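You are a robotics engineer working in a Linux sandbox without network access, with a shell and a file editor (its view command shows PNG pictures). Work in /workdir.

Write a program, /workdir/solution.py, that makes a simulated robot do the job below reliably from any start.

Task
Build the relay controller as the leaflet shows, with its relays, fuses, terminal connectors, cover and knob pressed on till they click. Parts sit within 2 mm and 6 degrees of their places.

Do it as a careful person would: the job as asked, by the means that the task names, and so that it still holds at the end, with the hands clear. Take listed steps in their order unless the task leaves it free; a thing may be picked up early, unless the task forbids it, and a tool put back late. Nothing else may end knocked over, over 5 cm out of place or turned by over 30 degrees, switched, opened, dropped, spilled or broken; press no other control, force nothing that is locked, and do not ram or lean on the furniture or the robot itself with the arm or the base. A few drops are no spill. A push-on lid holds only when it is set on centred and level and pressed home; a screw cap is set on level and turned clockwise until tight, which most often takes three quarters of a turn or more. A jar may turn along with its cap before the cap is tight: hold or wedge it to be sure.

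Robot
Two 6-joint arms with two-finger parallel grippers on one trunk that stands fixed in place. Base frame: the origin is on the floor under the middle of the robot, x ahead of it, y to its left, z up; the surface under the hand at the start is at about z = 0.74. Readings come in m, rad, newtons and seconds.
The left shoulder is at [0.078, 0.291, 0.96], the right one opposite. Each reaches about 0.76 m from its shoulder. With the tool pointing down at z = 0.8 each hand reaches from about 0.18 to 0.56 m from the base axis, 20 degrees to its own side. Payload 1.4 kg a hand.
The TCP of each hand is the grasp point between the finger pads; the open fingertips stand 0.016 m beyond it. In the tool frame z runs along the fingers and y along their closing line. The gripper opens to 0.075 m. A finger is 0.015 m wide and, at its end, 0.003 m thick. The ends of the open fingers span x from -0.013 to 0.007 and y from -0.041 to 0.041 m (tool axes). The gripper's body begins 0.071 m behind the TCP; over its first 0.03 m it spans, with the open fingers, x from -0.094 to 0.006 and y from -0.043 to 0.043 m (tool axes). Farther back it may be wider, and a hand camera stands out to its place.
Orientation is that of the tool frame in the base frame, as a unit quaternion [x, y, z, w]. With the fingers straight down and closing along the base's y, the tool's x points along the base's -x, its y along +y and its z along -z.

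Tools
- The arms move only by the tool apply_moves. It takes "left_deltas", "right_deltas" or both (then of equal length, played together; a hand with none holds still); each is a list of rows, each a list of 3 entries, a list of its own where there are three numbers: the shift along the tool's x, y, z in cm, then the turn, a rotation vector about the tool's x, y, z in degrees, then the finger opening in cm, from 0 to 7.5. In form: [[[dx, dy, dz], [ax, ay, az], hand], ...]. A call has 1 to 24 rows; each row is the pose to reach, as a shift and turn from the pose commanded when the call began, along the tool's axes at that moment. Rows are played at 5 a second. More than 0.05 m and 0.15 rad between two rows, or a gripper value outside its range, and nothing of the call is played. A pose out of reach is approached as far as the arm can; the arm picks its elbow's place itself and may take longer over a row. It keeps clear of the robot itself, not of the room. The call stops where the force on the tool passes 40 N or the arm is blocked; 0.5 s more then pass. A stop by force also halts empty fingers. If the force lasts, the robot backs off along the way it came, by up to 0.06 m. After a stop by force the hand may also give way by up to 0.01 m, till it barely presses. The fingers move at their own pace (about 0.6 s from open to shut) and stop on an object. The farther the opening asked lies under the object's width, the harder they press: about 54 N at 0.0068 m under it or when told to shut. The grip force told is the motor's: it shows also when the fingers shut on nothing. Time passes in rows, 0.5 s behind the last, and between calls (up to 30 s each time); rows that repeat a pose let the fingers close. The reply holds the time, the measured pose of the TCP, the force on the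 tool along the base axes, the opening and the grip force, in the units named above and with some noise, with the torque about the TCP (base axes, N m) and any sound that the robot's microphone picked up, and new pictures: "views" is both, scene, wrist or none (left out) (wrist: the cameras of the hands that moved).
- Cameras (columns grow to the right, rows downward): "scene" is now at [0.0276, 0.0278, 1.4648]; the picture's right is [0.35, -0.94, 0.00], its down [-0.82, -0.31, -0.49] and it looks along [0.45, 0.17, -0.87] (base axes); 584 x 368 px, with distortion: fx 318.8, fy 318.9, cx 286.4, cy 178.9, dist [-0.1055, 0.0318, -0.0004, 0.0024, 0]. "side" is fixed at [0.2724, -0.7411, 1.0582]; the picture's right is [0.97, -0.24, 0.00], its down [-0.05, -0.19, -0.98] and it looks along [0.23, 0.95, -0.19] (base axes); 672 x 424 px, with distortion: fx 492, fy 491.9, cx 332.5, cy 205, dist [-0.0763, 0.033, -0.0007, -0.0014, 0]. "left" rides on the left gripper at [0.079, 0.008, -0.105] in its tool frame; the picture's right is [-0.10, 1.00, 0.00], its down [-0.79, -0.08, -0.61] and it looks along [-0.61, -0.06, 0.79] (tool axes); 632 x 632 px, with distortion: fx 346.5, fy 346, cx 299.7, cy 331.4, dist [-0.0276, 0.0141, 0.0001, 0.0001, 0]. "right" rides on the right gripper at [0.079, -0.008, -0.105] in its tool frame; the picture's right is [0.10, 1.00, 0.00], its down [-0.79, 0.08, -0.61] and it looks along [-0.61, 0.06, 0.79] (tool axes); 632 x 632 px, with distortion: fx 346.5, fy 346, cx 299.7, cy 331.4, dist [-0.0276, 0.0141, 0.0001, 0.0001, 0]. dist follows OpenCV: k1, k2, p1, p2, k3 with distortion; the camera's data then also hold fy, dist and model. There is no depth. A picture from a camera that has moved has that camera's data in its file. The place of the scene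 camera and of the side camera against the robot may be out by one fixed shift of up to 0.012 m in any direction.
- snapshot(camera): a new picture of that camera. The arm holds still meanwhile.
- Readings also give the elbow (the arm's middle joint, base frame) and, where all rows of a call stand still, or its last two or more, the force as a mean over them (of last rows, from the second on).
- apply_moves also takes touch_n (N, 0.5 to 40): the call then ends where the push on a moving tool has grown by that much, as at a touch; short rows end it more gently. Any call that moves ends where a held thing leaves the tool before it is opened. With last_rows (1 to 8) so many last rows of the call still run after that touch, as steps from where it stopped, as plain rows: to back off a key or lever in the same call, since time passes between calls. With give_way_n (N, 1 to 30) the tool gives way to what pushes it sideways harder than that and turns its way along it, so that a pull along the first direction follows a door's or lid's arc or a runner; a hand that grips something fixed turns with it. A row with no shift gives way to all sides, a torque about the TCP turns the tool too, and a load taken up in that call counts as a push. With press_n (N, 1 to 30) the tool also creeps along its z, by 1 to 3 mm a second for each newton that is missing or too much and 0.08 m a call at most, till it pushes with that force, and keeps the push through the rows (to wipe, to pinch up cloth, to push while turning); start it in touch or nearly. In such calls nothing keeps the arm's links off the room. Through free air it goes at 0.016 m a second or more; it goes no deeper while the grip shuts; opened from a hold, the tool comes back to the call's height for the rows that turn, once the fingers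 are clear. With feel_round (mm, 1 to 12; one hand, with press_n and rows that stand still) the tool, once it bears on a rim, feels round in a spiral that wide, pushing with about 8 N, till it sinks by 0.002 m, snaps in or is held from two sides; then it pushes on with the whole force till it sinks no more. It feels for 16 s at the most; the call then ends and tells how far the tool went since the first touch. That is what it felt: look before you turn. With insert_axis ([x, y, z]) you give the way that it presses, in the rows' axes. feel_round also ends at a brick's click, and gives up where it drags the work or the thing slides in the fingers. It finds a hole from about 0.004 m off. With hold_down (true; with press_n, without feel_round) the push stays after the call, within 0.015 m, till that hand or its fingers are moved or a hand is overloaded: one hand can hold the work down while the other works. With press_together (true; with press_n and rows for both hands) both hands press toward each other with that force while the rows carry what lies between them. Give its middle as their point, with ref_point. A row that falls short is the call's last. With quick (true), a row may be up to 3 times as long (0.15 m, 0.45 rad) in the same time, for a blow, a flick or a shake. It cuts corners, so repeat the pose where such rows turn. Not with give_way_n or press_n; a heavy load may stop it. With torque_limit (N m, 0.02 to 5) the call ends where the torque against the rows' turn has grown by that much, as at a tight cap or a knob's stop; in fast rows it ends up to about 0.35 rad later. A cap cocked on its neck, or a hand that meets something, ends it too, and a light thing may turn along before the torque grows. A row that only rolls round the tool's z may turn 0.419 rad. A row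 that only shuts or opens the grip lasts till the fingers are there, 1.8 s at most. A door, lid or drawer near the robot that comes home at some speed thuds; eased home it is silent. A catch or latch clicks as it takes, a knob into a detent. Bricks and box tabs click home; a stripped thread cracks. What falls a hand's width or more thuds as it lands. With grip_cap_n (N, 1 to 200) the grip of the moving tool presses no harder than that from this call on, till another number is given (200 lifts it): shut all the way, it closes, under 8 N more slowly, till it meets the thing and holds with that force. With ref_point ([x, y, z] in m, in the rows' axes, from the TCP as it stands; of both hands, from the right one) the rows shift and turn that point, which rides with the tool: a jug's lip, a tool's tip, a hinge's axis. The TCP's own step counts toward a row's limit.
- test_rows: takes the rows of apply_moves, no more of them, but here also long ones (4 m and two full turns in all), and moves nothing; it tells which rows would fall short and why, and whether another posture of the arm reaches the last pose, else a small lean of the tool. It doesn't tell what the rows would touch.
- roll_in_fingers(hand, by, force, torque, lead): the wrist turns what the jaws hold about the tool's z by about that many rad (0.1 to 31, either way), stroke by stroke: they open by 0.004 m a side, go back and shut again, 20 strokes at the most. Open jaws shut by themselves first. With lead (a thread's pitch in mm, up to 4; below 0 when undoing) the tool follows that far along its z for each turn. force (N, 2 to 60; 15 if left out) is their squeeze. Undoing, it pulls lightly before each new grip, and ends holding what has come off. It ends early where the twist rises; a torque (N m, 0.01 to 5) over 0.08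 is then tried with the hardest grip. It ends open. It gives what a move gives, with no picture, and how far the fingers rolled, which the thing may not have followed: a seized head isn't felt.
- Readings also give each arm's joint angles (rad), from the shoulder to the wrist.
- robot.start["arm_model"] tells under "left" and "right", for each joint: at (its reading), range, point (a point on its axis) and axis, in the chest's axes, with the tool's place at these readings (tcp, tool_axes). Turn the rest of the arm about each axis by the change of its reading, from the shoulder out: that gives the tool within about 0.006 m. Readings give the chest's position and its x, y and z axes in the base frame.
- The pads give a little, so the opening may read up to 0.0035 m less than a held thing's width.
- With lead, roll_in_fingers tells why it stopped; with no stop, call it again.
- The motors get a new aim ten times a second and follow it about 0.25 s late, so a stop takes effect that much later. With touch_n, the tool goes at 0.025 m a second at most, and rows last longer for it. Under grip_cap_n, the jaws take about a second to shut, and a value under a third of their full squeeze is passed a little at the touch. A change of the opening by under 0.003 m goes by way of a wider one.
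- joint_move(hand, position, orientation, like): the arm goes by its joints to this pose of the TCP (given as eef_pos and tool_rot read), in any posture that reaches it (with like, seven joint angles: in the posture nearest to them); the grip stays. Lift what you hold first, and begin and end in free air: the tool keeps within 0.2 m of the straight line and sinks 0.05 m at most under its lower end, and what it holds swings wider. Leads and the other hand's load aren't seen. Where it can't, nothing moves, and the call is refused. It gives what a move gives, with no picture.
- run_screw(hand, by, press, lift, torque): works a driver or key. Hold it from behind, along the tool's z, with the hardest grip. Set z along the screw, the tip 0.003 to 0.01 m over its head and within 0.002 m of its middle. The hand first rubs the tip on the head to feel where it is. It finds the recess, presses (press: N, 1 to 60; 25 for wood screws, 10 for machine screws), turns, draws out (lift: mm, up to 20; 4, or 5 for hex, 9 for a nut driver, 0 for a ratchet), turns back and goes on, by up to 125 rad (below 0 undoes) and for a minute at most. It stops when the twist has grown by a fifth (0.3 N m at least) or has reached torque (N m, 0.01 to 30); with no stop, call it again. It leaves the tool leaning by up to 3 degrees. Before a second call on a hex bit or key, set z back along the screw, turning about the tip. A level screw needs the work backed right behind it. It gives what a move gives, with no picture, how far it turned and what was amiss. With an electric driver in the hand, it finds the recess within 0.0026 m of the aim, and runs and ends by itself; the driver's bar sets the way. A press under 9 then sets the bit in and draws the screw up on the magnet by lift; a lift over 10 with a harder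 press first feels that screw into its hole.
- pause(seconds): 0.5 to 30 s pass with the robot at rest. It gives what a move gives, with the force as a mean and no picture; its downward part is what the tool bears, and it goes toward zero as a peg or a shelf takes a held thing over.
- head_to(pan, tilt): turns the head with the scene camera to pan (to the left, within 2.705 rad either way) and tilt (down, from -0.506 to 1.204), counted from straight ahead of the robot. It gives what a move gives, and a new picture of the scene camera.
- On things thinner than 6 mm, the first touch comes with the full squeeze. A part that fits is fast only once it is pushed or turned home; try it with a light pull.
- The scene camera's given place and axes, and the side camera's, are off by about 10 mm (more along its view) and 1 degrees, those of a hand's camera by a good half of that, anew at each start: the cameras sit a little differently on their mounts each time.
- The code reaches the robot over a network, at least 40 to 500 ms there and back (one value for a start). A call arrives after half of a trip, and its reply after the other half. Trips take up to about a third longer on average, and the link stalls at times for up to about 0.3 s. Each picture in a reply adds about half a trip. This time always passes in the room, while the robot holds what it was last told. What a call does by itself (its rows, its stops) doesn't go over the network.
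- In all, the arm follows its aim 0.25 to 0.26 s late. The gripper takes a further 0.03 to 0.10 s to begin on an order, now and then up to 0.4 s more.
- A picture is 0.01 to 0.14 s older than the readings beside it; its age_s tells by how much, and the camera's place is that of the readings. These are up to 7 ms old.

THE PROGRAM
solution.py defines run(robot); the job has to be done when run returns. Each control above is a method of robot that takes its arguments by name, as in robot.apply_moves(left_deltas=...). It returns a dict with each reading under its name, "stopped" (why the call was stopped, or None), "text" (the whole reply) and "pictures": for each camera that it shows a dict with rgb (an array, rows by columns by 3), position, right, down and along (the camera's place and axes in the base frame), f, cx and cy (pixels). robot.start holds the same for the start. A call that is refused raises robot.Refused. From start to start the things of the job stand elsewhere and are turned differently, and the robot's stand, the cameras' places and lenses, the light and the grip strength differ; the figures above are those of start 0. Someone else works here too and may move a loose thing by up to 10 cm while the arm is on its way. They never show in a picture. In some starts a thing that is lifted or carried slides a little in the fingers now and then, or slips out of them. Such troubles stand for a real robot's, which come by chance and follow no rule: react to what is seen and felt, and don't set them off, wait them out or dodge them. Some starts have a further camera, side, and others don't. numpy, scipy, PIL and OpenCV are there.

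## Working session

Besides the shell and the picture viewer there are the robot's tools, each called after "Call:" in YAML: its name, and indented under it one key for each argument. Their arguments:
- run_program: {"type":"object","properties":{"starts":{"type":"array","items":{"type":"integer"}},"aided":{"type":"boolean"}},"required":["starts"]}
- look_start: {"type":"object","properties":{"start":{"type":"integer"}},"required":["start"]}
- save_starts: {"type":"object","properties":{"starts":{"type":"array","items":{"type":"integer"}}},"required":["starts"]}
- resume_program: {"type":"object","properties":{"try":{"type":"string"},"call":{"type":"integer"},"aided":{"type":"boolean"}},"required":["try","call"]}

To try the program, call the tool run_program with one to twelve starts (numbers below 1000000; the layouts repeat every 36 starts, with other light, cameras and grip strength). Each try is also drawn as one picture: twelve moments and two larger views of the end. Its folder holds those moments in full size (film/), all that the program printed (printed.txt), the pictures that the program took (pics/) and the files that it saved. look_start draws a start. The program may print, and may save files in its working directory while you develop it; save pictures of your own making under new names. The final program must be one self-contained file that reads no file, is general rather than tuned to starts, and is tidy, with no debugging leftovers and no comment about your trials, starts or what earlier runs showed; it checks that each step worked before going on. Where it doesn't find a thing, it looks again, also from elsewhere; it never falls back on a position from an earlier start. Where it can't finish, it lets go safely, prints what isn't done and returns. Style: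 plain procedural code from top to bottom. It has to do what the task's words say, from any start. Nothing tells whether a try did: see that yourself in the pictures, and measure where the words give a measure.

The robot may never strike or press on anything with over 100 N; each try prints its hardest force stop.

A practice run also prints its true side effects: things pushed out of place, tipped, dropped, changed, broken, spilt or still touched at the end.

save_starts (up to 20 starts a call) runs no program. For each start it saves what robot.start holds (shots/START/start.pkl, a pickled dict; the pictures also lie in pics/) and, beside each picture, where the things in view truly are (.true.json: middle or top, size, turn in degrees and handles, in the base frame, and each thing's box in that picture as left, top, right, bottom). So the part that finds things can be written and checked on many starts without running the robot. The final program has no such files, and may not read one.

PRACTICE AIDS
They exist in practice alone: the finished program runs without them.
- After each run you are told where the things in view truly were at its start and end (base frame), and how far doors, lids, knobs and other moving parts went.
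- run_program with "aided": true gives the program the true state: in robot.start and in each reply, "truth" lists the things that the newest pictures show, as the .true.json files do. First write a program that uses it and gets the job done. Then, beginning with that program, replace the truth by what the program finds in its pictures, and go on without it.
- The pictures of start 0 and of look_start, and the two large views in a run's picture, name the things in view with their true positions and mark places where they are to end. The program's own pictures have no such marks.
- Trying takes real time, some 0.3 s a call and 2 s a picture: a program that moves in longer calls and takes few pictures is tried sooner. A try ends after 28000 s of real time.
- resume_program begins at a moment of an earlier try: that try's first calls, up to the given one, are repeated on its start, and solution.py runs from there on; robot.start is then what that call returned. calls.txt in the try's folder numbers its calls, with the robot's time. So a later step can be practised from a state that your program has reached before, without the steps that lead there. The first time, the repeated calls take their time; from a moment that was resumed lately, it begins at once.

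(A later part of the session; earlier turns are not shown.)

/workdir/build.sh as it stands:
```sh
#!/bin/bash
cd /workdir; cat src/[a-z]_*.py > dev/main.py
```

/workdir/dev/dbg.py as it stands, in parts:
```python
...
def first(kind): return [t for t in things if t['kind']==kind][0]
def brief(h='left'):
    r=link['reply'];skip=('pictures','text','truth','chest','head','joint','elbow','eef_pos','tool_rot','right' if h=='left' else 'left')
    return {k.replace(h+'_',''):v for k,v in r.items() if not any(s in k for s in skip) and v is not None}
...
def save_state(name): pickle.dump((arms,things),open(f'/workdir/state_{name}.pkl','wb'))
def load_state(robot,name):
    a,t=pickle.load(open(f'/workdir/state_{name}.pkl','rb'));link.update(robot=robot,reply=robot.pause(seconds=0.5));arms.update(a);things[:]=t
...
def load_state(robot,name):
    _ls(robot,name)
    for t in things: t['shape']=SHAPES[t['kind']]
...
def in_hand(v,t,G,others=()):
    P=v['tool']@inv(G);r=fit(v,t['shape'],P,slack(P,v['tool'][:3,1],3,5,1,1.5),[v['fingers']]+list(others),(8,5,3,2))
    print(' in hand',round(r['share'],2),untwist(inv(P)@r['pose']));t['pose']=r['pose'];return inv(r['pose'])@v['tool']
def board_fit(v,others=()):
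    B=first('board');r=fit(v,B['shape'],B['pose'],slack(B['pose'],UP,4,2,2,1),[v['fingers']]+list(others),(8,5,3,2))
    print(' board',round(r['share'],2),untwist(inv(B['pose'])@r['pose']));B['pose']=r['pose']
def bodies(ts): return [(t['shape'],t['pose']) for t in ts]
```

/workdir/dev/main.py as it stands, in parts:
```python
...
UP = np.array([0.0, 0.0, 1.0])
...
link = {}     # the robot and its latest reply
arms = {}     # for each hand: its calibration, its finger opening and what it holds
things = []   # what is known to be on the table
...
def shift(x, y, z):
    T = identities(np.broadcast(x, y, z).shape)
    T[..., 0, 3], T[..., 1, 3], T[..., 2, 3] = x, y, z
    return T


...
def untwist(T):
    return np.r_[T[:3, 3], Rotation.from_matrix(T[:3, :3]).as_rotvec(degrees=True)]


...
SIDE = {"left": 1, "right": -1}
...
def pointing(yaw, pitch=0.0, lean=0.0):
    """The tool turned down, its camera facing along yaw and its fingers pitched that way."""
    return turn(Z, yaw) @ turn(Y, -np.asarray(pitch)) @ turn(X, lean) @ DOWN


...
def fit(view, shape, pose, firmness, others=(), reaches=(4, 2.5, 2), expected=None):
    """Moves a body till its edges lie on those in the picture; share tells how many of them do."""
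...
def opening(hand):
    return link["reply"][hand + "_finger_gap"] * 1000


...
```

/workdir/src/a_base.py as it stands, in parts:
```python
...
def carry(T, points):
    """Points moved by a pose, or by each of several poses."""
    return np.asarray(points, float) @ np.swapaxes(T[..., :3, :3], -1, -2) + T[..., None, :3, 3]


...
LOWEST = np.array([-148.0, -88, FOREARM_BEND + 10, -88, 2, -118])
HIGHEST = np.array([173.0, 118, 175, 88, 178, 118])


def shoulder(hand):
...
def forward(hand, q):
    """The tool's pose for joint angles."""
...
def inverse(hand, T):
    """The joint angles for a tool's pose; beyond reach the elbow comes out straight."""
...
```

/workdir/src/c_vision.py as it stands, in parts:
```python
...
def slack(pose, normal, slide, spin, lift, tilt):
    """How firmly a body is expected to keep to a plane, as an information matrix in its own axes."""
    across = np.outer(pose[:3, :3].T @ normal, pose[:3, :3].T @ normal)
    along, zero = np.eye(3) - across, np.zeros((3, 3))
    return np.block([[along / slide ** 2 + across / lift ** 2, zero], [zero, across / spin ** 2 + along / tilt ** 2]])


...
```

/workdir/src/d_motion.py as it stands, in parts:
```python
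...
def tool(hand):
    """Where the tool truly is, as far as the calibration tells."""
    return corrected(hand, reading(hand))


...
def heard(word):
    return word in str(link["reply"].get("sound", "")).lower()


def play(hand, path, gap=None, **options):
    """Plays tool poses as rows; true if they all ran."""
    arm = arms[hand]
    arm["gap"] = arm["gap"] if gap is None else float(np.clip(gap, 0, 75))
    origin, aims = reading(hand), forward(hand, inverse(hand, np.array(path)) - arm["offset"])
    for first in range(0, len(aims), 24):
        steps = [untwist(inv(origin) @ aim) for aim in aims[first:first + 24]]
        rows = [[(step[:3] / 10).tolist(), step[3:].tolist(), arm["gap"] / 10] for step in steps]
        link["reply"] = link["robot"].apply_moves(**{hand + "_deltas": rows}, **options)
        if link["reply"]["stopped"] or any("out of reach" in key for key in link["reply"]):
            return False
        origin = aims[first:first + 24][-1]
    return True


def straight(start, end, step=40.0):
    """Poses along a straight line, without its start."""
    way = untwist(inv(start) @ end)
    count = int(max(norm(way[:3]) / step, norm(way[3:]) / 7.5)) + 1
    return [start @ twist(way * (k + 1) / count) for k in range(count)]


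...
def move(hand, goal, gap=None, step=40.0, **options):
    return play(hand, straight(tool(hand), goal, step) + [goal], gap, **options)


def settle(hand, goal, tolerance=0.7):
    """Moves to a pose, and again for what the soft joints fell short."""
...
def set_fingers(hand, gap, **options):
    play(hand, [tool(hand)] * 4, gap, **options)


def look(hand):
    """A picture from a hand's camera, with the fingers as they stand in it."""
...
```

View /workdir/v.png

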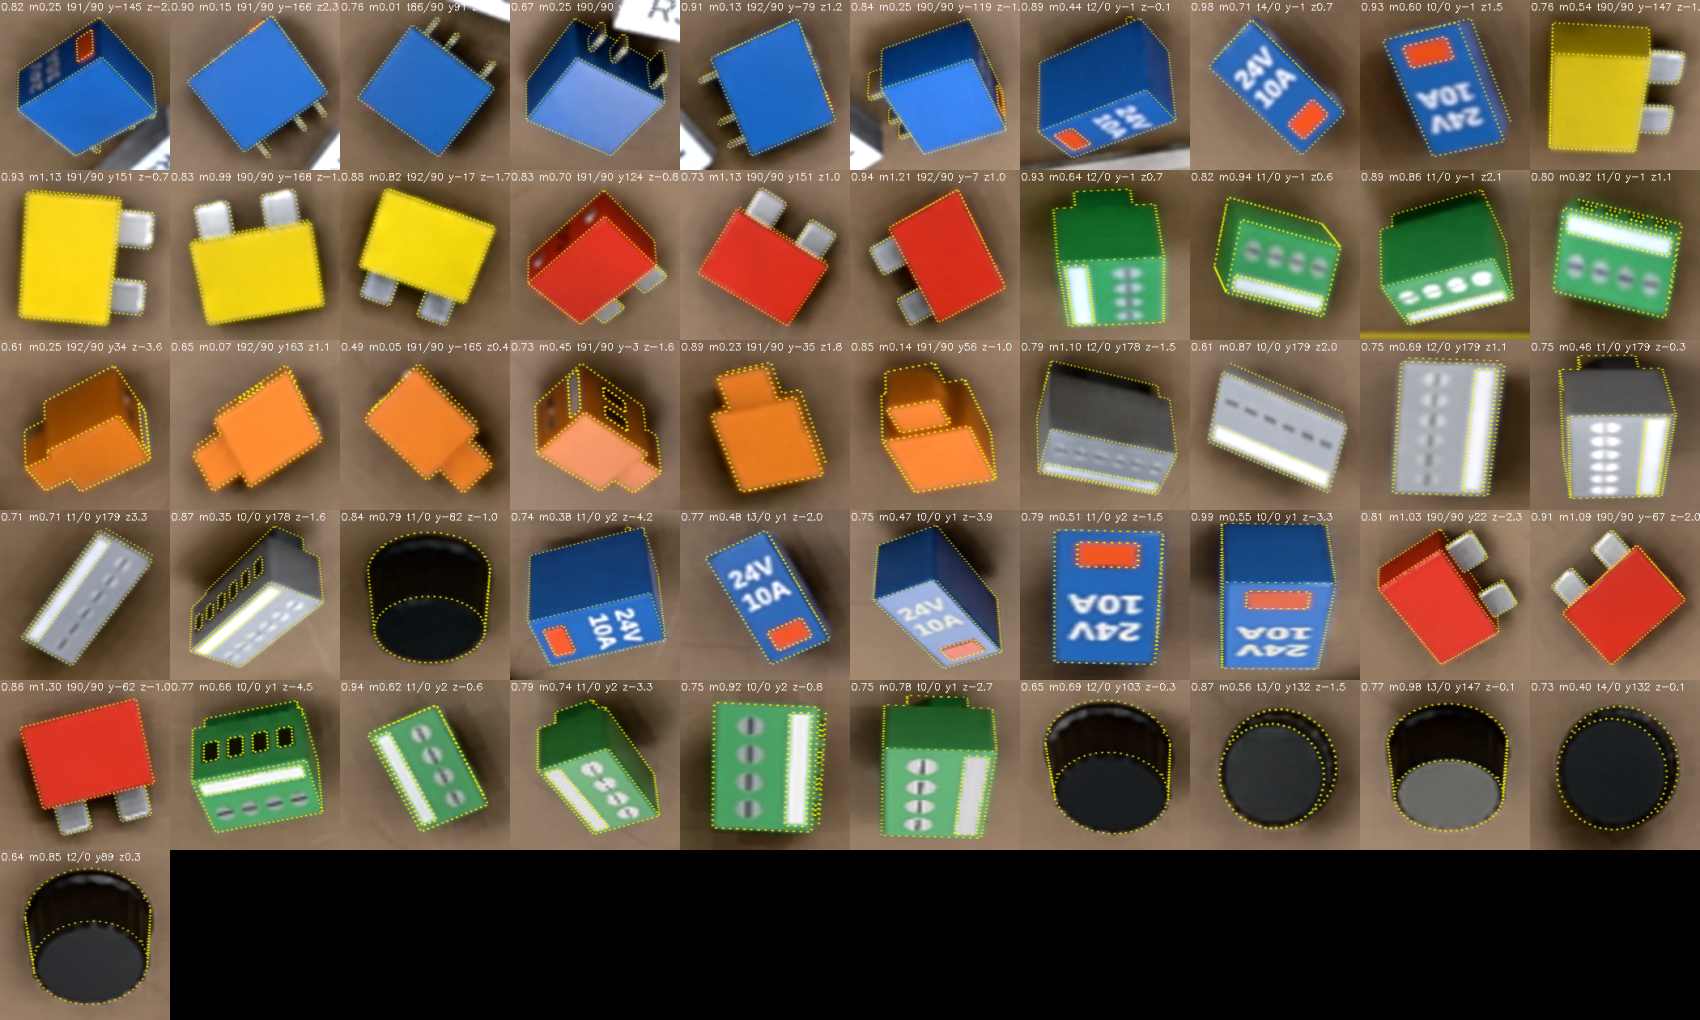

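Call:
resume_program:
  try: "011_start24"
  call: 176

```text
start 24: the program ran to its end; ended at 379 s after 93 calls; force stops 1, the hardest at 40 N; side effects: none; picture: runs/013_start24/film.png
truly, at the start (base frame, m): grey controller housing middle [0.318, 0.168, 0.751], turned 3.0 degrees; green controller board middle [0.322, 0.513, 0.768], turned -93.0 degrees; blue plug-in relay middle [0.36, 0.064, 0.756], turned -28.0 degrees; blue plug-in relay middle [0.418, 0.075, 0.756], turned -72.0 degrees; blue plug-in relay middle [0.251, -0.013, 0.756], turned 126.0 degrees; blue plug-in relay middle [0.609, -0.032, 0.756], turned 130.0 degrees; yellow blade fuse middle [0.541, -0.26, 0.744], turned 22.0 degrees; red blade fuse middle [0.48, 0.041, 0.744], turned -96.0 degrees; green terminal connector middle [0.5, 0.103, 0.752], turned -106.0 degrees; green terminal connector middle [0.22, -0.269, 0.752], turned -159.0 degrees; green terminal connector middle [0.409, -0.294, 0.752], turned 49.0 degrees; orange terminal connector middle [0.532, -0.098, 0.752], turned 151.0 degrees; grey terminal connector middle [0.335, -0.323, 0.752], turned -79.0 degrees; grey controller cover middle [0.546, 0.308, 0.758], turned 99.0 degrees; black knob middle [0.371, 0.004, 0.748], turned -88.0 degrees; white parts tray middle [0.38, -0.15, 0.746], turned -90.0 degrees
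truly, at the end (base frame, m): grey controller housing middle [0.409, 0.242, 0.751], turned 89.0 degrees; green controller board middle [0.409, 0.242, 0.777], turned 89.0 degrees; blue plug-in relay middle [0.409, 0.238, 0.768], turned 89.0 degrees; blue plug-in relay middle [0.408, 0.218, 0.771], turned 88.0 degrees; blue plug-in relay middle [0.251, -0.013, 0.756], turned 126.0 degrees; blue plug-in relay middle [0.609, -0.032, 0.756], turned 130.0 degrees; yellow blade fuse middle [0.541, -0.26, 0.744], turned 22.0 degrees; red blade fuse middle [0.48, 0.041, 0.744], turned -96.0 degrees; green terminal connector middle [0.5, 0.103, 0.752], turned -106.0 degrees; green terminal connector middle [0.22, -0.269, 0.752], turned -159.0 degrees; green terminal connector middle [0.409, -0.294, 0.752], turned 49.0 degrees; orange terminal connector middle [0.532, -0.098, 0.752], turned 151.0 degrees; grey terminal connector middle [0.335, -0.323, 0.752], turned -79.0 degrees; grey controller cover middle [0.546, 0.308, 0.758], turned 99.0 degrees; black knob middle [0.371, 0.004, 0.748], turned -88.0 degrees; leaflet middle [0.747, 0.107, 0.873], turned -89.0 degrees
p_force': 52.8}
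 in hand 0.9 [-0.8 -0.1  0.7 -0.3 -0.8 -0. ]
 board 0.72 [-0.9 -0.7 -0.6 -0.1  0.2 -0. ]
 in hand 0.93 [-0.2  0.2  0.3  0.3  0.  -0.1]
 board 0.72 [ 1.2 -0.2 -0.1 -0.   0.1  0.2]
8 [ 0.8 -2.6 11.4 -0.5  0.2 -0.3] {'clock': 367.2, 'force': [-0.3, -0.2, 0.1], 'torque': [0.0, -0.01, -0.02], 'finger_gap': 0.0277, 'grasp_force': 52.6}
6 [ 1.3 -0.5  6.1 -0.1  0.1  0.2] {'clock': 368.4, 'force': [0.6, 0.1, 3.2], 'torque': [0.0, 0.08, 0.01], 'finger_gap': 0.0277, 'grasp_force': 53.2}
4 [ 1.6 -0.6  5.9 -0.1  0.   0.4] {'clock': 369.5, 'force': [0.0, 0.4, 2.0], 'torque': [0.03, 0.06, 0.01], 'finger_gap': 0.0277, 'grasp_force': 52.6}
2 [ 1.1 -0.3  4.4 -0.1  0.1 -0.1] {'clock': 370.7, 'force': [-1.5, 0.5, 3.1], 'torque': [0.02, 0.0, 0.03], 'finger_gap': 0.0277, 'grasp_force': 52.9}
0 [ 2.1 -0.9  3.8 -0.2  0.1 -0.3] {'clock': 371.8, 'force': [-1.2, -0.3, 5.3], 'torque': [0.08, 0.03, -0.01], 'finger_gap': 0.0277, 'grasp_force': 52.6}
-2 [ 1.5 -0.4  2.6 -0.1  0.  -0.4] {'clock': 372.9, 'force': [-0.1, -0.1, 9.3], 'torque': [0.1, 0.09, -0.04], 'finger_gap': 0.0277, 'grasp_force': 52.6}
-4 [ 2.  -0.8  1.9 -0.1  0.2 -0.4] {'clock': 374.1, 'force': [-1.5, -0.5, 11.3], 'torque': [0.19, 0.15, -0.01], 'finger_gap': 0.0277, 'grasp_force': 52.8}
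-6 [ 1.3 -1.   1.1 -0.2  0.4 -0.1] {'clock': 375.3, 'force': [-2.2, 2.1, 16.7], 'torque': [0.27, 0.16, -0.08], 'finger_gap': 0.0277, 'grasp_force': 53.1}
-8 [ 0.4 -0.6 -0.   0.1  0.4 -0.2] {'clock': 376.4, 'force': [-4.0, 3.0, 22.8], 'torque': [0.46, 0.11, -0.03], 'finger_gap': 0.0277, 'grasp_force': 53.0}
clock: 376.4
left_eef_pos: [0.4098, 0.2186, 0.7914]
left_tool_rot: [0.711, -0.701, 0.035, 0.026]
left_force: [-4.0, 3.0, 22.8]
left_torque: [0.46, 0.11, -0.03]
left_finger_gap: 0.0277
left_grasp_force: 53.0
left_joint angles: [0.066, 0.525, 0.0, 1.979, 0.618, 1.485, 1.653]
left_elbow: [0.2119, 0.2886, 1.1869]
right_eef_pos: [0.1998, -0.4806, 0.9519]
right_tool_rot: [0.422, 0.907, -0.001, -0.004]
right_force: [0.0, 0.6, 0.0]
right_torque: [0.0, -0.01, 0.03]
right_finger_gap: 0.0751
right_grasp_force: 0.1
right_joint angles: [-0.902, 0.012, 0.0, 1.925, 1.208, 1.576, -0.031]
right_elbow: [0.0717, -0.319, 1.2237]
left joints allow a turn about the tool's z of: [3.84, -0.349]
chest position: [-0.0002, -0.0001, 0.9601]
chest axes: [[1.0, 0.0, 0.0004], [0.0, 1.0, 0.0001], [-0.0004, -0.0001, 1.0]]
head pan, tilt: [0.309, 1.141]
 board 0.76 [ 0.6 -0.6  0.5  0.1 -0.1  0. ]
seated 0.9214401125674523 [ 0.2  0.2  2.3 -0.2  0.9 -0.3]
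```

```bash
cd /workdir; cut -c1-420 runs/013_start24/printed.txt | grep -v '^right\|^left_\|^chest\|^head' | head -42
```

```text
found relay 0.83 [363.6  71.6 737.6  -0.5  -0.4 -27.5]
[  0.   0.  36.   0. 180.   0.]
 pre 0.98 [-0.6 -0.7 -1.2  0.2 -0.1  0.1]
 grip {'clock': 282.2, 'force': [0.7, -0.4, -0.6], 'mean force': [1.08, -0.85, -0.23], 'torque': [0.0, 0.01, -0.01], 'finger_gap': 0.028, 'grasp_force': 53.2}
 in hand 0.87 [-0.2  0.3  2.6  0.3 -1.   0.2]
 board 0.71 [-1.5  2.   1.   0.   0.1 -0.7]
 in hand 0.87 [-0.1 -0.   0.2 -0.1  0.2  0.1]
 board 0.7 [ 0.4  0.1 -0.2 -0.   0.1 -0. ]
8 [ 0.3 -1.5 10.4 -0.  -0.  -0.1] {'clock': 310.1, 'force': [-0.7, 0.1, -0.9], 'torque': [-0.02, 0.0, -0.01], 'finger_gap': 0.028, 'grasp_force': 52.4}
6 [ 0.6 -0.8  5.8 -0.3  0.1  0.2] {'clock': 311.3, 'force': [0.1, 0.3, 1.1], 'torque': [0.01, 0.01, -0.02], 'finger_gap': 0.028, 'grasp_force': 52.7}
4 [-0.4 -0.3  5.6 -0.   0.2  0.1] {'clock': 312.4, 'force': [-0.1, 0.0, 1.3], 'torque': [-0.01, 0.02, -0.01], 'finger_gap': 0.028, 'grasp_force': 53.1}
2 [-0.7 -0.2  4.6 -0.   0.2  0.1] {'clock': 313.6, 'force': [0.0, 1.1, 3.3], 'torque': [0.04, 0.04, -0.03], 'finger_gap': 0.028, 'grasp_force': 53.3}
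0 [-0.6 -0.3  3.8 -0.2  0.2 -0. ] {'clock': 314.8, 'force': [-0.3, 1.2, 5.9], 'torque': [0.04, 0.06, 0.01], 'finger_gap': 0.028, 'grasp_force': 52.7}
-2 [-0.4 -0.3  3.1 -0.2  0.2 -0. ] {'clock': 315.9, 'force': [-1.1, 1.6, 8.5], 'torque': [0.03, 0.07, -0.02], 'finger_gap': 0.028, 'grasp_force': 53.1}
-4 [ 0.3 -0.4  1.1 -0.2  0.2 -0. ] {'clock': 317.1, 'force': [-1.7, 1.1, 11.3], 'torque': [0.08, 0.04, 0.03], 'finger_gap': 0.028, 'grasp_force': 52.7}
-6 [-0.3 -0.5 -2.2 -0.   0.2 -0.1] {'clock': 318.2, 'force': [-2.3, 1.7, 16.3], 'torque': [0.19, 0.18, -0.02], 'finger_gap': 0.028, 'grasp_force': 53.2, 'heard': 'snap'}
-8 [-0.3 -0.6 -2.4 -0.   0.3 -0.1] {'clock': 319.3, 'force': [-2.3, 1.9, 18.0], 'torque': [0.27, 0.26, 0.01], 'finger_gap': 0.028, 'grasp_force': 53.0}
clock: 319.3
left joints allow a turn about the tool's z of: [3.84, -0.349]
 board 0.7 [-1.1  1.1  0.4  0.1 -0.2 -0.2]
seated 0.9607028992905373 [ 0.2  0.3 -0.5  0.1 -0.3  0.1]
found relay 0.92 [420.2  81.7 735.5  -0.8   0.2 -72.2]
[  0.   0.  36.   0. 180.   0.]
 pre 0.98 [ 0.   0.5  0.7  0.8 -0.8  1. ]
 grip {'clock': 347.6, 'force': [1.3, -0.1, 0.8], 'mean force': [0.31, -0.09, 0.55], 'torque': [-0.02, -0.01, 0.01], 'finger_gap': 0.0277, 'grasp_force': 52.8}
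 in hand 0.9 [-0.8 -0.1  0.7 -0.3 -0.8 -0. ]
 board 0.72 [-0.9 -0.7 -0.6 -0.1  0.2 -0. ]
 in hand 0.93 [-0.2  0.2  0.3  0.3  0.  -0.1]
 board 0.72 [ 1.2 -0.2 -0.1 -0.   0.1  0.2]
8 [ 0.8 -2.6 11.4 -0.5  0.2 -0.3] {'clock': 367.2, 'force': [-0.3, -0.2, 0.1], 'torque': [0.0, -0.01, -0.02], 'finger_gap': 0.0277, 'grasp_force': 52.6}
6 [ 1.3 -0.5  6.1 -0.1  0.1  0.2] {'clock': 368.4, 'force': [0.6, 0.1, 3.2], 'torque': [0.0, 0.08, 0.01], 'finger_gap': 0.0277, 'grasp_force': 53.2}
4 [ 1.6 -0.6  5.9 -0.1  0.   0.4] {'clock': 369.5, 'force': [0.0, 0.4, 2.0], 'torque': [0.03, 0.06, 0.01], 'finger_gap': 0.0277, 'grasp_force': 52.6}
2 [ 1.1 -0.3  4.4 -0.1  0.1 -0.1] {'clock': 370.7, 'force': [-1.5, 0.5, 3.1], 'torque': [0.02, 0.0, 0.03], 'finger_gap': 0.0277, 'grasp_force': 52.9}
0 [ 2.1 -0.9  3.8 -0.2  0.1 -0.3] {'clock': 371.8, 'force': [-1.2, -0.3, 5.3], 'torque': [0.08, 0.03, -0.01], 'finger_gap': 0.0277, 'grasp_force': 52.6}
-2 [ 1.5 -0.4  2.6 -0.1  0.  -0.4] {'clock': 372.9, 'force': [-0.1, -0.1, 9.3], 'torque': [0.1, 0.09, -0.04], 'finger_gap': 0.0277, 'grasp_force': 52.6}
-4 [ 2.  -0.8  1.9 -0.1  0.2 -0.4] {'clock': 374.1, 'force': [-1.5, -0.5, 11.3], 'torque': [0.19, 0.15, -0.01], 'finger_gap': 0.0277, 'grasp_force': 52.8}
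-6 [ 1.3 -1.   1.1 -0.2  0.4 -0.1] {'clock': 375.3, 'force': [-2.2, 2.1, 16.7], 'torque': [0.27, 0.16, -0.08], 'finger_gap': 0.0277, 'grasp_force': 53.1}
-8 [ 0.4 -0.6 -0.   0.1  0.4 -0.2] {'clock': 376.4, 'force': [-4.0, 3.0, 22.8], 'torque': [0.46, 0.11, -0.03], 'finger_gap': 0.0277, 'grasp_force': 53.0}
clock: 376.4
left joints allow a turn about the tool's z of: [3.84, -0.349]
 board 0.76 [ 0.6 -0.6  0.5  0.1 -0.1  0. ]
seated 0.9214401125674523 [ 0.2  0.2  2.3 -0.2  0.9 -0.3]
```

View /workdir/runs/013_start24/hover-24.png

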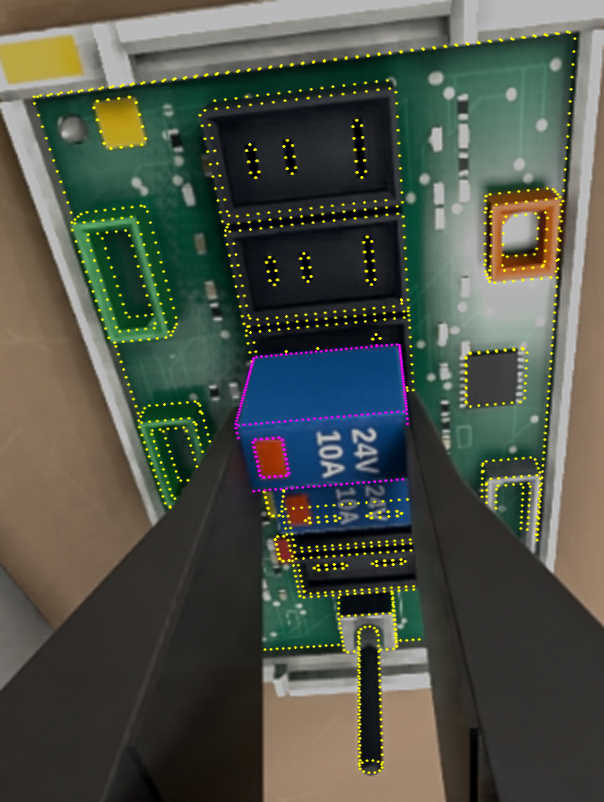

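```bash
cd /workdir; tail -24 runs/013_start24/calls.txt | tr '\n' ';'; sed -i 's/link\["reply"\].get("sound", "")/link["reply"].get("heard", "")/' src/d_motion.py; ./build.sh
cat > solution.py <<'E'
import sys; sys.path.insert(0,'/workdir/dev')
from dbg import *
def run(robot):
    load_state(robot,'d');h='left';B=first('board');H=first('housing');t=things[-1];seated=[H,things[-2]];seat=shift(-24,0,1)
    G=shift(0,0,20+16)@pointing(0)
    if (inv(B['pose'])@tool(h)@inv(G))[0,0]<0: G=shift(0,0,20+16)@pointing(180)
    v=look(h);G=in_hand(v,t,G,bodies(seated+[B]));board_fit(v,bodies(seated+[t]))
    for off,kw in(((4,0),{}),((0,-3.5),{}),((-3,0),{}),((3,0),dict(feel_round=4))):
        T=B['pose']@seat@shift(*off,0)@G;settle(h,shift(0,0,14)@T,1)
        v=look(h);G=in_hand(v,t,G,bodies(seated+[B]));board_fit(v,bodies(seated+[t]))
        T=B['pose']@seat@shift(*off,0)@G;settle(h,shift(0,0,8)@T,.6);print('at',untwist(inv(B['pose']@seat)@tool(h)@inv(G)))
        play(h,[tool(h)]*15,press_n=24,**kw);print(off,untwist(inv(B['pose']@seat)@tool(h)@inv(G)),brief())
        sn=heard('snap');link['reply']=robot.pause(seconds=.5);print(' after',untwist(inv(B['pose']@seat)@tool(h)@inv(G)),brief())
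        if sn: break
    set_fingers(h,42);print(' open',untwist(inv(B['pose']@seat)@tool(h)@inv(G)),brief());move(h,shift(0,0,25)@tool(h));v=look(h);t['pose']=B['pose']@seat;board_fit(v,bodies(seated+[t]))
    P=B['pose']@seat;r=fit(v,t['shape'],P,slack(P,UP,2,3,4,3),[v['fingers']]+bodies(seated+[B]),(8,5,3,2));print('seated',r['share'],untwist(inv(P)@r['pose']))
    save_state('e')
E
```

```text
246 350.2 s apply_moves;247 355.3 s apply_moves;248 356.4 s apply_moves;249 357.6 s apply_moves;250 358.7 s apply_moves;251 359.0 s snapshot;252 360.6 s apply_moves;253 360.8 s snapshot;254 362.5 s apply_moves;255 363.7 s apply_moves;256 364.9 s apply_moves;257 366.0 s apply_moves;258 367.2 s apply_moves;259 368.4 s apply_moves;260 369.5 s apply_moves;261 370.7 s apply_moves;262 371.8 s apply_moves;263 372.9 s apply_moves;264 374.1 s apply_moves;265 375.3 s apply_moves;266 376.4 s apply_moves;267 377.5 s apply_moves;268 378.7 s apply_moves;269 378.9 s snapshot;
```

Call:
resume_program:
  try: "013_start24"
  call: 253

```text
start 24: the program ran to its end; ended at 443 s after 48 calls; force stops 0; side effects: none; picture: runs/014_start24/film.png
truly, at the start (base frame, m): grey controller housing middle [0.318, 0.168, 0.751], turned 3.0 degrees; green controller board middle [0.322, 0.513, 0.768], turned -93.0 degrees; blue plug-in relay middle [0.36, 0.064, 0.756], turned -28.0 degrees; blue plug-in relay middle [0.418, 0.075, 0.756], turned -72.0 degrees; blue plug-in relay middle [0.251, -0.013, 0.756], turned 126.0 degrees; blue plug-in relay middle [0.609, -0.032, 0.756], turned 130.0 degrees; yellow blade fuse middle [0.541, -0.26, 0.744], turned 22.0 degrees; red blade fuse middle [0.48, 0.041, 0.744], turned -96.0 degrees; green terminal connector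 middle [0.5, 0.103, 0.752], turned -106.0 degrees; green terminal connector middle [0.22, -0.269, 0.752], turned -159.0 degrees; green terminal connector middle [0.409, -0.294, 0.752], turned 49.0 degrees; orange terminal connector middle [0.532, -0.098, 0.752], turned 151.0 degrees; grey terminal connector middle [0.335, -0.323, 0.752], turned -79.0 degrees; grey controller cover middle [0.546, 0.308, 0.758], turned 99.0 degrees; black knob middle [0.371, 0.004, 0.748], turned -88.0 degrees; white parts tray middle [0.38, -0.15, 0.746], turned -90.0 degrees
truly, at the end (base frame, m): grey controller housing middle [0.408, 0.243, 0.751], turned 88.0 degrees; green controller board middle [0.408, 0.244, 0.777], turned 88.0 degrees; blue plug-in relay middle [0.406, 0.223, 0.772], turned 87.0 degrees; blue plug-in relay middle [0.251, -0.013, 0.756], turned 126.0 degrees; blue plug-in relay middle [0.609, -0.032, 0.756], turned 130.0 degrees; yellow blade fuse middle [0.541, -0.26, 0.744], turned 22.0 degrees; red blade fuse middle [0.48, 0.041, 0.744], turned -96.0 degrees; green terminal connector middle [0.5, 0.103, 0.752], turned -106.0 degrees; green terminal connector middle [0.22, -0.269, 0.752], turned -159.0 degrees; green terminal connector middle [0.409, -0.294, 0.752], turned 49.0 degrees; orange terminal connector middle [0.532, -0.098, 0.752], turned 151.0 degrees; grey terminal connector middle [0.335, -0.323, 0.752], turned -79.0 degrees; grey controller cover middle [0.546, 0.308, 0.758], turned 99.0 degrees; black knob middle [0.371, 0.004, 0.748], turned -88.0 degrees; leaflet middle [0.747, 0.107, 0.873], turned -89.0 degrees; white parts tray middle [0.38, -0.15, 0.746], turned -90.0 degrees
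1  0.1 -0. ]
 in hand 0.52 [-4.4 -0.6 -8.9 -2.1 16.1  0.7]
 board 0.77 [ 0.6 -0.1  0.5 -0.  -0.1  0.1]
at [ 5.2  1.7  7.1  0.3 -0.3  0. ]
(4, 0) [ 13.2   0.6 -32.8  -0.    0.7  -1.1] {'clock': 376.8, 'force': [-4.4, -0.9, 22.6], 'mean force': [-1.96, -1.14, 10.22], 'torque': [0.04, -0.33, -0.05], 'finger_gap': 0.0417, 'grasp_force': 0.1}
 after [ 13.2   0.5 -32.8  -0.    0.7  -1.1] {'clock': 378.1, 'force': [-4.4, -0.6, 22.1], 'mean force': [-4.13, -0.59, 21.5], 'torque': [0.03, -0.32, 0.01], 'finger_gap': 0.0417, 'grasp_force': 0.0}
 in hand 0.16 [ 0.1  2.8  0.5  2.5 -4.5 -2.6]
 board 0.7 [-1.5  0.9 -0.5  0.4 -0.  -0.2]
at [ 0.  -3.7  8.2  0.   0.2 -0. ]
(0, -3.5) [  2.1  -5.6 -22.   -0.1   1.4  -0.7] {'clock': 390.8, 'force': [-3.7, 1.6, 22.9], 'mean force': [-1.59, -0.04, 12.03], 'torque': [0.08, 0.55, -0.01], 'finger_gap': 0.0422, 'grasp_force': 0.9}
 after [  1.9  -5.7 -22.1  -0.1   1.5  -0.7] {'clock': 392.1, 'force': [-3.4, 1.6, 22.1], 'mean force': [-3.35, 0.97, 22.15], 'torque': [0.07, 0.56, -0.02], 'finger_gap': 0.0422, 'grasp_force': 0.7}
 in hand 0.48 [  2.2   0.1 -12.   -1.8  15.3   0.4]
 board 0.77 [ 1.  -1.1 -0.1 -0.1 -0.   0.3]
at [-3.   0.5  7.9  0.2  0.1  0.3]
(-3, 0) [ 16.9   1.8 -40.1   0.5   0.3  -1. ] {'clock': 404.9, 'force': [-1.9, -3.8, 17.9], 'mean force': [-0.79, -2.2, 7.09], 'torque': [0.01, -0.34, -0.05], 'finger_gap': 0.0416, 'grasp_force': 0.1}
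 after [ 17.    1.7 -40.1   0.5   0.3  -1. ] {'clock': 406.2, 'force': [-1.1, -4.1, 16.3], 'mean force': [-1.27, -3.87, 16.02], 'torque': [-0.03, -0.25, -0.06], 'finger_gap': 0.0416, 'grasp_force': 0.1}
 in hand 0.66 [ -2.9   2.3 -10.6  -1.3  13.9  -0.7]
 board 0.74 [ 0.1  2.9  0.1  0.4  0.  -0.4]
at [ 5.5 -1.1  6.8 -0.3  7.3 -1.4]
(3, 0) [ 38.2   0.1 -47.7  -2.2   5.5  -1.8] {'clock': 438.4, 'force': [0.9, -0.9, 9.6], 'mean force': [-0.28, -1.47, 8.25], 'torque': [0.03, 0.25, -0.04], 'finger_gap': 0.0418, 'grasp_force': 0.1, 'the left tool went since the first touch': [0.0002, 0.001, -0.0007]}
 after [ 38.2   0.  -47.7  -2.2   5.5  -1.8] {'clock': 439.6, 'force': [0.2, -0.4, 10.8], 'mean force': [0.84, -0.67, 10.35], 'torque': [0.02, 0.25, -0.01], 'finger_gap': 0.0418, 'grasp_force': 0.0}
 open [ 38.2   0.1 -47.7  -2.2   5.5  -1.8] {'clock': 441.2, 'force': [-0.2, -0.9, 10.9], 'mean force': [0.45, -0.7, 10.35], 'torque': [-0.01, 0.24, -0.01], 'finger_gap': 0.0418, 'grasp_force': 0.0}
 board 0.6 [ 3.2  0.2 -0.   0.2 -0.   0.2]
seated 0.12381045953335398 [ 2.2  0.1 -0.3 -2.4  1.8  1. ]
```

```bash
cd /workdir; cut -c1-520 $(ls -d runs/*/ | tail -1)printed.txt | head -12
```

```text
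 in hand 0.93 [-1.   0.1  1.  -0.  -0.7 -0.1]
 board 0.71 [-0.6  0.8 -0.4 -0.1  0.1 -0. ]
 in hand 0.52 [-4.4 -0.6 -8.9 -2.1 16.1  0.7]
 board 0.77 [ 0.6 -0.1  0.5 -0.  -0.1  0.1]
at [ 5.2  1.7  7.1  0.3 -0.3  0. ]
(4, 0) [ 13.2   0.6 -32.8  -0.    0.7  -1.1] {'clock': 376.8, 'force': [-4.4, -0.9, 22.6], 'mean force': [-1.96, -1.14, 10.22], 'torque': [0.04, -0.33, -0.05], 'finger_gap': 0.0417, 'grasp_force': 0.1}
 after [ 13.2   0.5 -32.8  -0.    0.7  -1.1] {'clock': 378.1, 'force': [-4.4, -0.6, 22.1], 'mean force': [-4.13, -0.59, 21.5], 'torque': [0.03, -0.32, 0.01], 'finger_gap': 0.0417, 'grasp_force': 0.0}
 in hand 0.16 [ 0.1  2.8  0.5  2.5 -4.5 -2.6]
 board 0.7 [-1.5  0.9 -0.5  0.4 -0.  -0.2]
at [ 0.  -3.7  8.2  0.   0.2 -0. ]
(0, -3.5) [  2.1  -5.6 -22.   -0.1   1.4  -0.7] {'clock': 390.8, 'force': [-3.7, 1.6, 22.9], 'mean force': [-1.59, -0.04, 12.03], 'torque': [0.08, 0.55, -0.01], 'finger_gap': 0.0422, 'grasp_force': 0.9}
 after [  1.9  -5.7 -22.1  -0.1   1.5  -0.7] {'clock': 392.1, 'force': [-3.4, 1.6, 22.1], 'mean force': [-3.35, 0.97, 22.15], 'torque': [0.07, 0.56, -0.02], 'finger_gap': 0.0422, 'grasp_force': 0.7}
```

```bash
cd /workdir; cat >> dev/dbg.py <<'E'
_ls2=load_state
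def load_state(robot,name):
    _ls2(robot,name)
    for h in SIDE: arms[h]['gap']=0. if link['reply'][h+'_grasp_force']>10 else min(75.,opening(h))
E
sed -i "s/    sn=heard('snap');/    sn=heard('snap');assert opening(h)>20 and link['reply']['left_grasp_force']>20;/" solution.py
sed -i "s/        if sn: break/        if sn: break\n        move(h,shift(0,0,14)@T);print(' up',untwist(inv(B['pose']@seat)@tool(h)@inv(G)),brief()['force'])/" solution.py
```

```text
(no output)
```

Call:
resume_program:
  try: "013_start24"
  call: 253

```text
start 24: the program ran to its end; ended at 446 s after 54 calls; force stops 0; side effects: none; picture: runs/015_start24/film.png
truly, at the start (base frame, m): grey controller housing middle [0.318, 0.168, 0.751], turned 3.0 degrees; green controller board middle [0.322, 0.513, 0.768], turned -93.0 degrees; blue plug-in relay middle [0.36, 0.064, 0.756], turned -28.0 degrees; blue plug-in relay middle [0.418, 0.075, 0.756], turned -72.0 degrees; blue plug-in relay middle [0.251, -0.013, 0.756], turned 126.0 degrees; blue plug-in relay middle [0.609, -0.032, 0.756], turned 130.0 degrees; yellow blade fuse middle [0.541, -0.26, 0.744], turned 22.0 degrees; red blade fuse middle [0.48, 0.041, 0.744], turned -96.0 degrees; green terminal connector middle [0.5, 0.103, 0.752], turned -106.0 degrees; green terminal connector middle [0.22, -0.269, 0.752], turned -159.0 degrees; green terminal connector middle [0.409, -0.294, 0.752], turned 49.0 degrees; orange terminal connector middle [0.532, -0.098, 0.752], turned 151.0 degrees; grey terminal connector middle [0.335, -0.323, 0.752], turned -79.0 degrees; grey controller cover middle [0.546, 0.308, 0.758], turned 99.0 degrees; black knob middle [0.371, 0.004, 0.748], turned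 -88.0 degrees; white parts tray middle [0.38, -0.15, 0.746], turned -90.0 degrees
truly, at the end (base frame, m): grey controller housing middle [0.403, 0.242, 0.751], turned 86.0 degrees; green controller board middle [0.404, 0.242, 0.777], turned 86.0 degrees; blue plug-in relay middle [0.403, 0.239, 0.768], turned 86.0 degrees; blue plug-in relay middle [0.404, 0.218, 0.774], turned 89.0 degrees; blue plug-in relay middle [0.251, -0.013, 0.756], turned 126.0 degrees; blue plug-in relay middle [0.609, -0.032, 0.756], turned 130.0 degrees; yellow blade fuse middle [0.541, -0.26, 0.744], turned 22.0 degrees; red blade fuse middle [0.48, 0.041, 0.744], turned -96.0 degrees; green terminal connector middle [0.5, 0.103, 0.752], turned -106.0 degrees; green terminal connector middle [0.22, -0.269, 0.752], turned -159.0 degrees; green terminal connector middle [0.409, -0.294, 0.752], turned 49.0 degrees; orange terminal connector middle [0.532, -0.098, 0.752], turned 151.0 degrees; grey terminal connector middle [0.335, -0.323, 0.752], turned -79.0 degrees; grey controller cover middle [0.546, 0.308, 0.758], turned 99.0 degrees; black knob middle [0.371, 0.004, 0.748], turned -88.0 degrees; leaflet middle [0.747, 0.107, 0.873], turned -89.0 degrees
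1]
(4, 0) [ 0.5 -3.3  2.  -0.3  1.4  0.1] {'clock': 376.7, 'force': [-3.6, 3.4, 23.0], 'mean force': [-3.25, 2.83, 17.84], 'torque': [0.31, 0.42, -0.06], 'finger_gap': 0.0278, 'grasp_force': 53.3}
 after [ 0.2 -3.8  2.  -0.5  1.5  0.1] {'clock': 377.9, 'force': [-3.0, 2.9, 22.8], 'mean force': [-3.73, 3.72, 22.32], 'torque': [0.29, 0.42, -0.02], 'finger_gap': 0.0278, 'grasp_force': 52.7}
 up [ 0.2 -4.1  2.6 -0.5  1.1 -0.1] [-1.4, 1.1, 15.2]
 in hand 0.93 [ 0.1  0.1  0.1  0.1 -0.1  0.2]
 board 0.67 [-0.4  0.6 -0.5 -0.  -0.1 -0.3]
at [ 0.  -3.4  8.3  0.   0.1 -0.1]
(0, -3.5) [-1.8 -4.9  2.6  0.1  0.9 -0.1] {'clock': 392.7, 'force': [-4.6, 4.1, 22.3], 'mean force': [-3.54, 3.42, 18.35], 'torque': [0.25, 0.31, -0.01], 'finger_gap': 0.0278, 'grasp_force': 53.1}
 after [-2.2 -5.3  2.6 -0.1  1.1 -0.1] {'clock': 394.0, 'force': [-4.6, 4.7, 22.3], 'mean force': [-4.62, 3.8, 22.47], 'torque': [0.26, 0.3, -0.05], 'finger_gap': 0.0278, 'grasp_force': 52.4}
 up [-1.9 -4.9  3.2 -0.   0.7 -0. ] [-3.2, 2.5, 15.5]
 in hand 0.87 [ 0.1 -0.  -0.2  0.1 -0.1 -0.1]
 board 0.68 [-0.4  0.9  0.2 -0.1  0.1 -0.5]
at [-2.8 -0.   8.4 -0.   0.   0.1]
(-3, 0) [-4.8 -2.3  2.2 -0.3  0.8  0.1] {'clock': 407.6, 'force': [-4.8, 4.8, 23.2], 'mean force': [-3.26, 3.63, 18.48], 'torque': [0.28, 0.37, -0.01], 'finger_gap': 0.0278, 'grasp_force': 53.3}
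 after [-4.9 -2.5  2.3 -0.3  0.8  0.1] {'clock': 408.9, 'force': [-5.1, 4.4, 24.6], 'mean force': [-4.51, 4.32, 23.2], 'torque': [0.26, 0.38, 0.01], 'finger_gap': 0.0278, 'grasp_force': 53.0}
 up [-4.7 -2.4  3.  -0.4  0.7 -0. ] [-0.5, 2.5, 16.7]
 in hand 0.91 [ 0.   0.1  0.1  0.2 -0.   0. ]
 board 0.23 [0.9 2.4 0.7 1.4 0.3 0.7]
at [ 3.4  0.6  7.3  0.1 -0.1  0.3]
(3, 0) [ 2.2 -1.2  2.9 -0.8  3.2 -0.8] {'clock': 440.2, 'force': [-1.1, 0.1, 8.3], 'mean force': [-1.28, 0.11, 9.06], 'torque': [0.01, 0.08, 0.03], 'finger_gap': 0.0279, 'grasp_force': 52.8, 'the left tool went since the first touch': [0.0005, -0.0003, -0.0003]}
 after [ 2.2 -1.3  2.9 -0.8  3.2 -0.8] {'clock': 441.4, 'force': [-1.2, -0.5, 7.7], 'mean force': [-1.27, 0.19, 8.22], 'torque': [0.01, 0.11, 0.04], 'finger_gap': 0.0279, 'grasp_force': 52.6}
 up [ 4.  -0.8  3.8 -0.2 -0.3  0.3] [-0.1, -0.5, 1.6]
 open [ 9.3  0.2 -0.2  0.1 -1.8  0.6] {'clock': 444.4, 'force': [-0.8, 0.1, 0.0], 'mean force': [-0.68, -0.43, 0.88], 'torque': [-0.05, -0.04, 0.0], 'finger_gap': 0.0418, 'grasp_force': 0.1}
 board 0.59 [ 1.7  0.9 -0.6 -1.1 -0.7 -2.2]
seated 0.9650775694231666 [ 0.7 -1.6  4.9  0.5 -0.8  3.3]
```

```bash
cd /workdir
python3 - <<'E'
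s=open('src/d_motion.py').read()
old=s[s.index('def play('):s.index('def straight')]
new='''def strain(hand, pose, push, point):
    """How far the soft joints must be told to go beyond a pose to push with a force at a point of the tool."""
    places = carry(forward(hand, inverse(hand, pose) + np.vstack([np.zeros(6), np.eye(6) / 100])), [point])[:, 0]
    return (places[1:] - places[0]) @ push * np.degrees(1) ** 2 / 10 / STIFFNESS


def drive(hand, angles, gap=None, **options):
    """Takes the joints through these angles from those last asked; true if all rows ran."""
    arm = arms[hand]
    arm["gap"] = arm["gap"] if gap is None else float(np.clip(gap, 0, 75))
    for first in range(0, len(angles), 24):
        batch = np.array(angles[first:first + 24])
        steps = map(untwist, inv(forward(hand, arm["asked"] - arm["offset"])) @ forward(hand, batch - arm["offset"]))
        rows = [[(step[:3] / 10).tolist(), step[3:].tolist(), arm["gap"] / 10] for step in steps]
        link["reply"] = link["robot"].apply_moves(**{hand + "_deltas": rows}, **options)
        arm["asked"] = batch[-1]
        if link["reply"]["stopped"] or any("out of reach" in key for key in link["reply"]):
            arm["asked"] = inverse(hand, tool(hand))
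            return False
    return True


def play(hand, path, gap=None, **options):
    """Plays tool poses through free air, taking up what the joints have fallen short so far."""
    arms[hand]["asked"] = inverse(hand, tool(hand))
    return drive(hand, inverse(hand, np.array(path)), gap, **options)


'''
s=s.replace(old,new)
open('src/d_motion.py','w').write(s)
s=open('src/a_base.py').read()
s=s.replace("HIGHEST = np.array([173.0, 118, 175, 88, 178, 118])\n","HIGHEST = np.array([173.0, 118, 175, 88, 178, 118])\nSTIFFNESS = np.array([80.0, 80, 80, 10, 10, 10])   # N m per rad\n")
open('src/a_base.py','w').write(s)
E
./build.sh
cat > solution.py <<'E'
import sys; sys.path.insert(0,'/workdir/dev')
from dbg import *
L=[]
def log(h,tag):
    r=link['reply'];L.append((tag,arms[h]['asked'].copy(),inverse(h,tool(h)),np.r_[r.get(h+'_mean force',r[h+'_force']),r[h+'_torque']],np.degrees(r[h+'_joint angles'])))
def run(robot):
    load_state(robot,'d');h='left';B=first('board');H=first('housing');t=things[-1];seated=[H,things[-2]];seat=shift(-24,0,1)
    G=shift(0,0,20+16)@pointing(0)
    if (inv(B['pose'])@tool(h)@inv(G))[0,0]<0: G=shift(0,0,20+16)@pointing(180)
    v=look(h);G=in_hand(v,t,G,bodies(seated+[B]));board_fit(v,bodies(seated+[t]))
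    T=shift(0,0,30)@B['pose']@seat@G;settle(h,T,1);q=inverse(h,T);arms[h]['asked']=inverse(h,tool(h))
    rng=np.random.default_rng(0)
    for k in range(24):
        d=rng.choice([-1,1],6)*(1.2 if k%3 else 0.8) if k<16 else np.ones(6)*1.2
        drive(h,[q+d]*2+[q]*2);log(h,d);print(np.round(d,1),np.round((inverse(h,tool(h))-q)*10,1),untwist(inv(T)@tool(h)))
    # press on the neighbouring relay's top
    T=B['pose']@shift(-24,8,1+6)@G;settle(h,shift(0,0,6)@T,1);q=inverse(h,T);pt=inv(G)[:3,3]
    for F in((0,0,-3),(0,0,-8),(0,0,-14),(1.5,0,-14),(-1.5,0,-14),(0,1.5,-14),(0,-1.5,-14),(0,0,-20),(0,0,-14),(0,0,-8),(0,0,-3)):
        a=arms[h]['asked'];b=q+strain(h,T,np.array(F),pt)
        drive(h,[a+(b-a)*s for s in(.25,.5,.75,1,1,1)]);log(h,F);print(F,untwist(inv(T)@tool(h)),brief()['mean force'],brief()['torque'])
    pickle.dump(L,open('/workdir/stiff.pkl','wb'))
E
```

```text
(no output)
```

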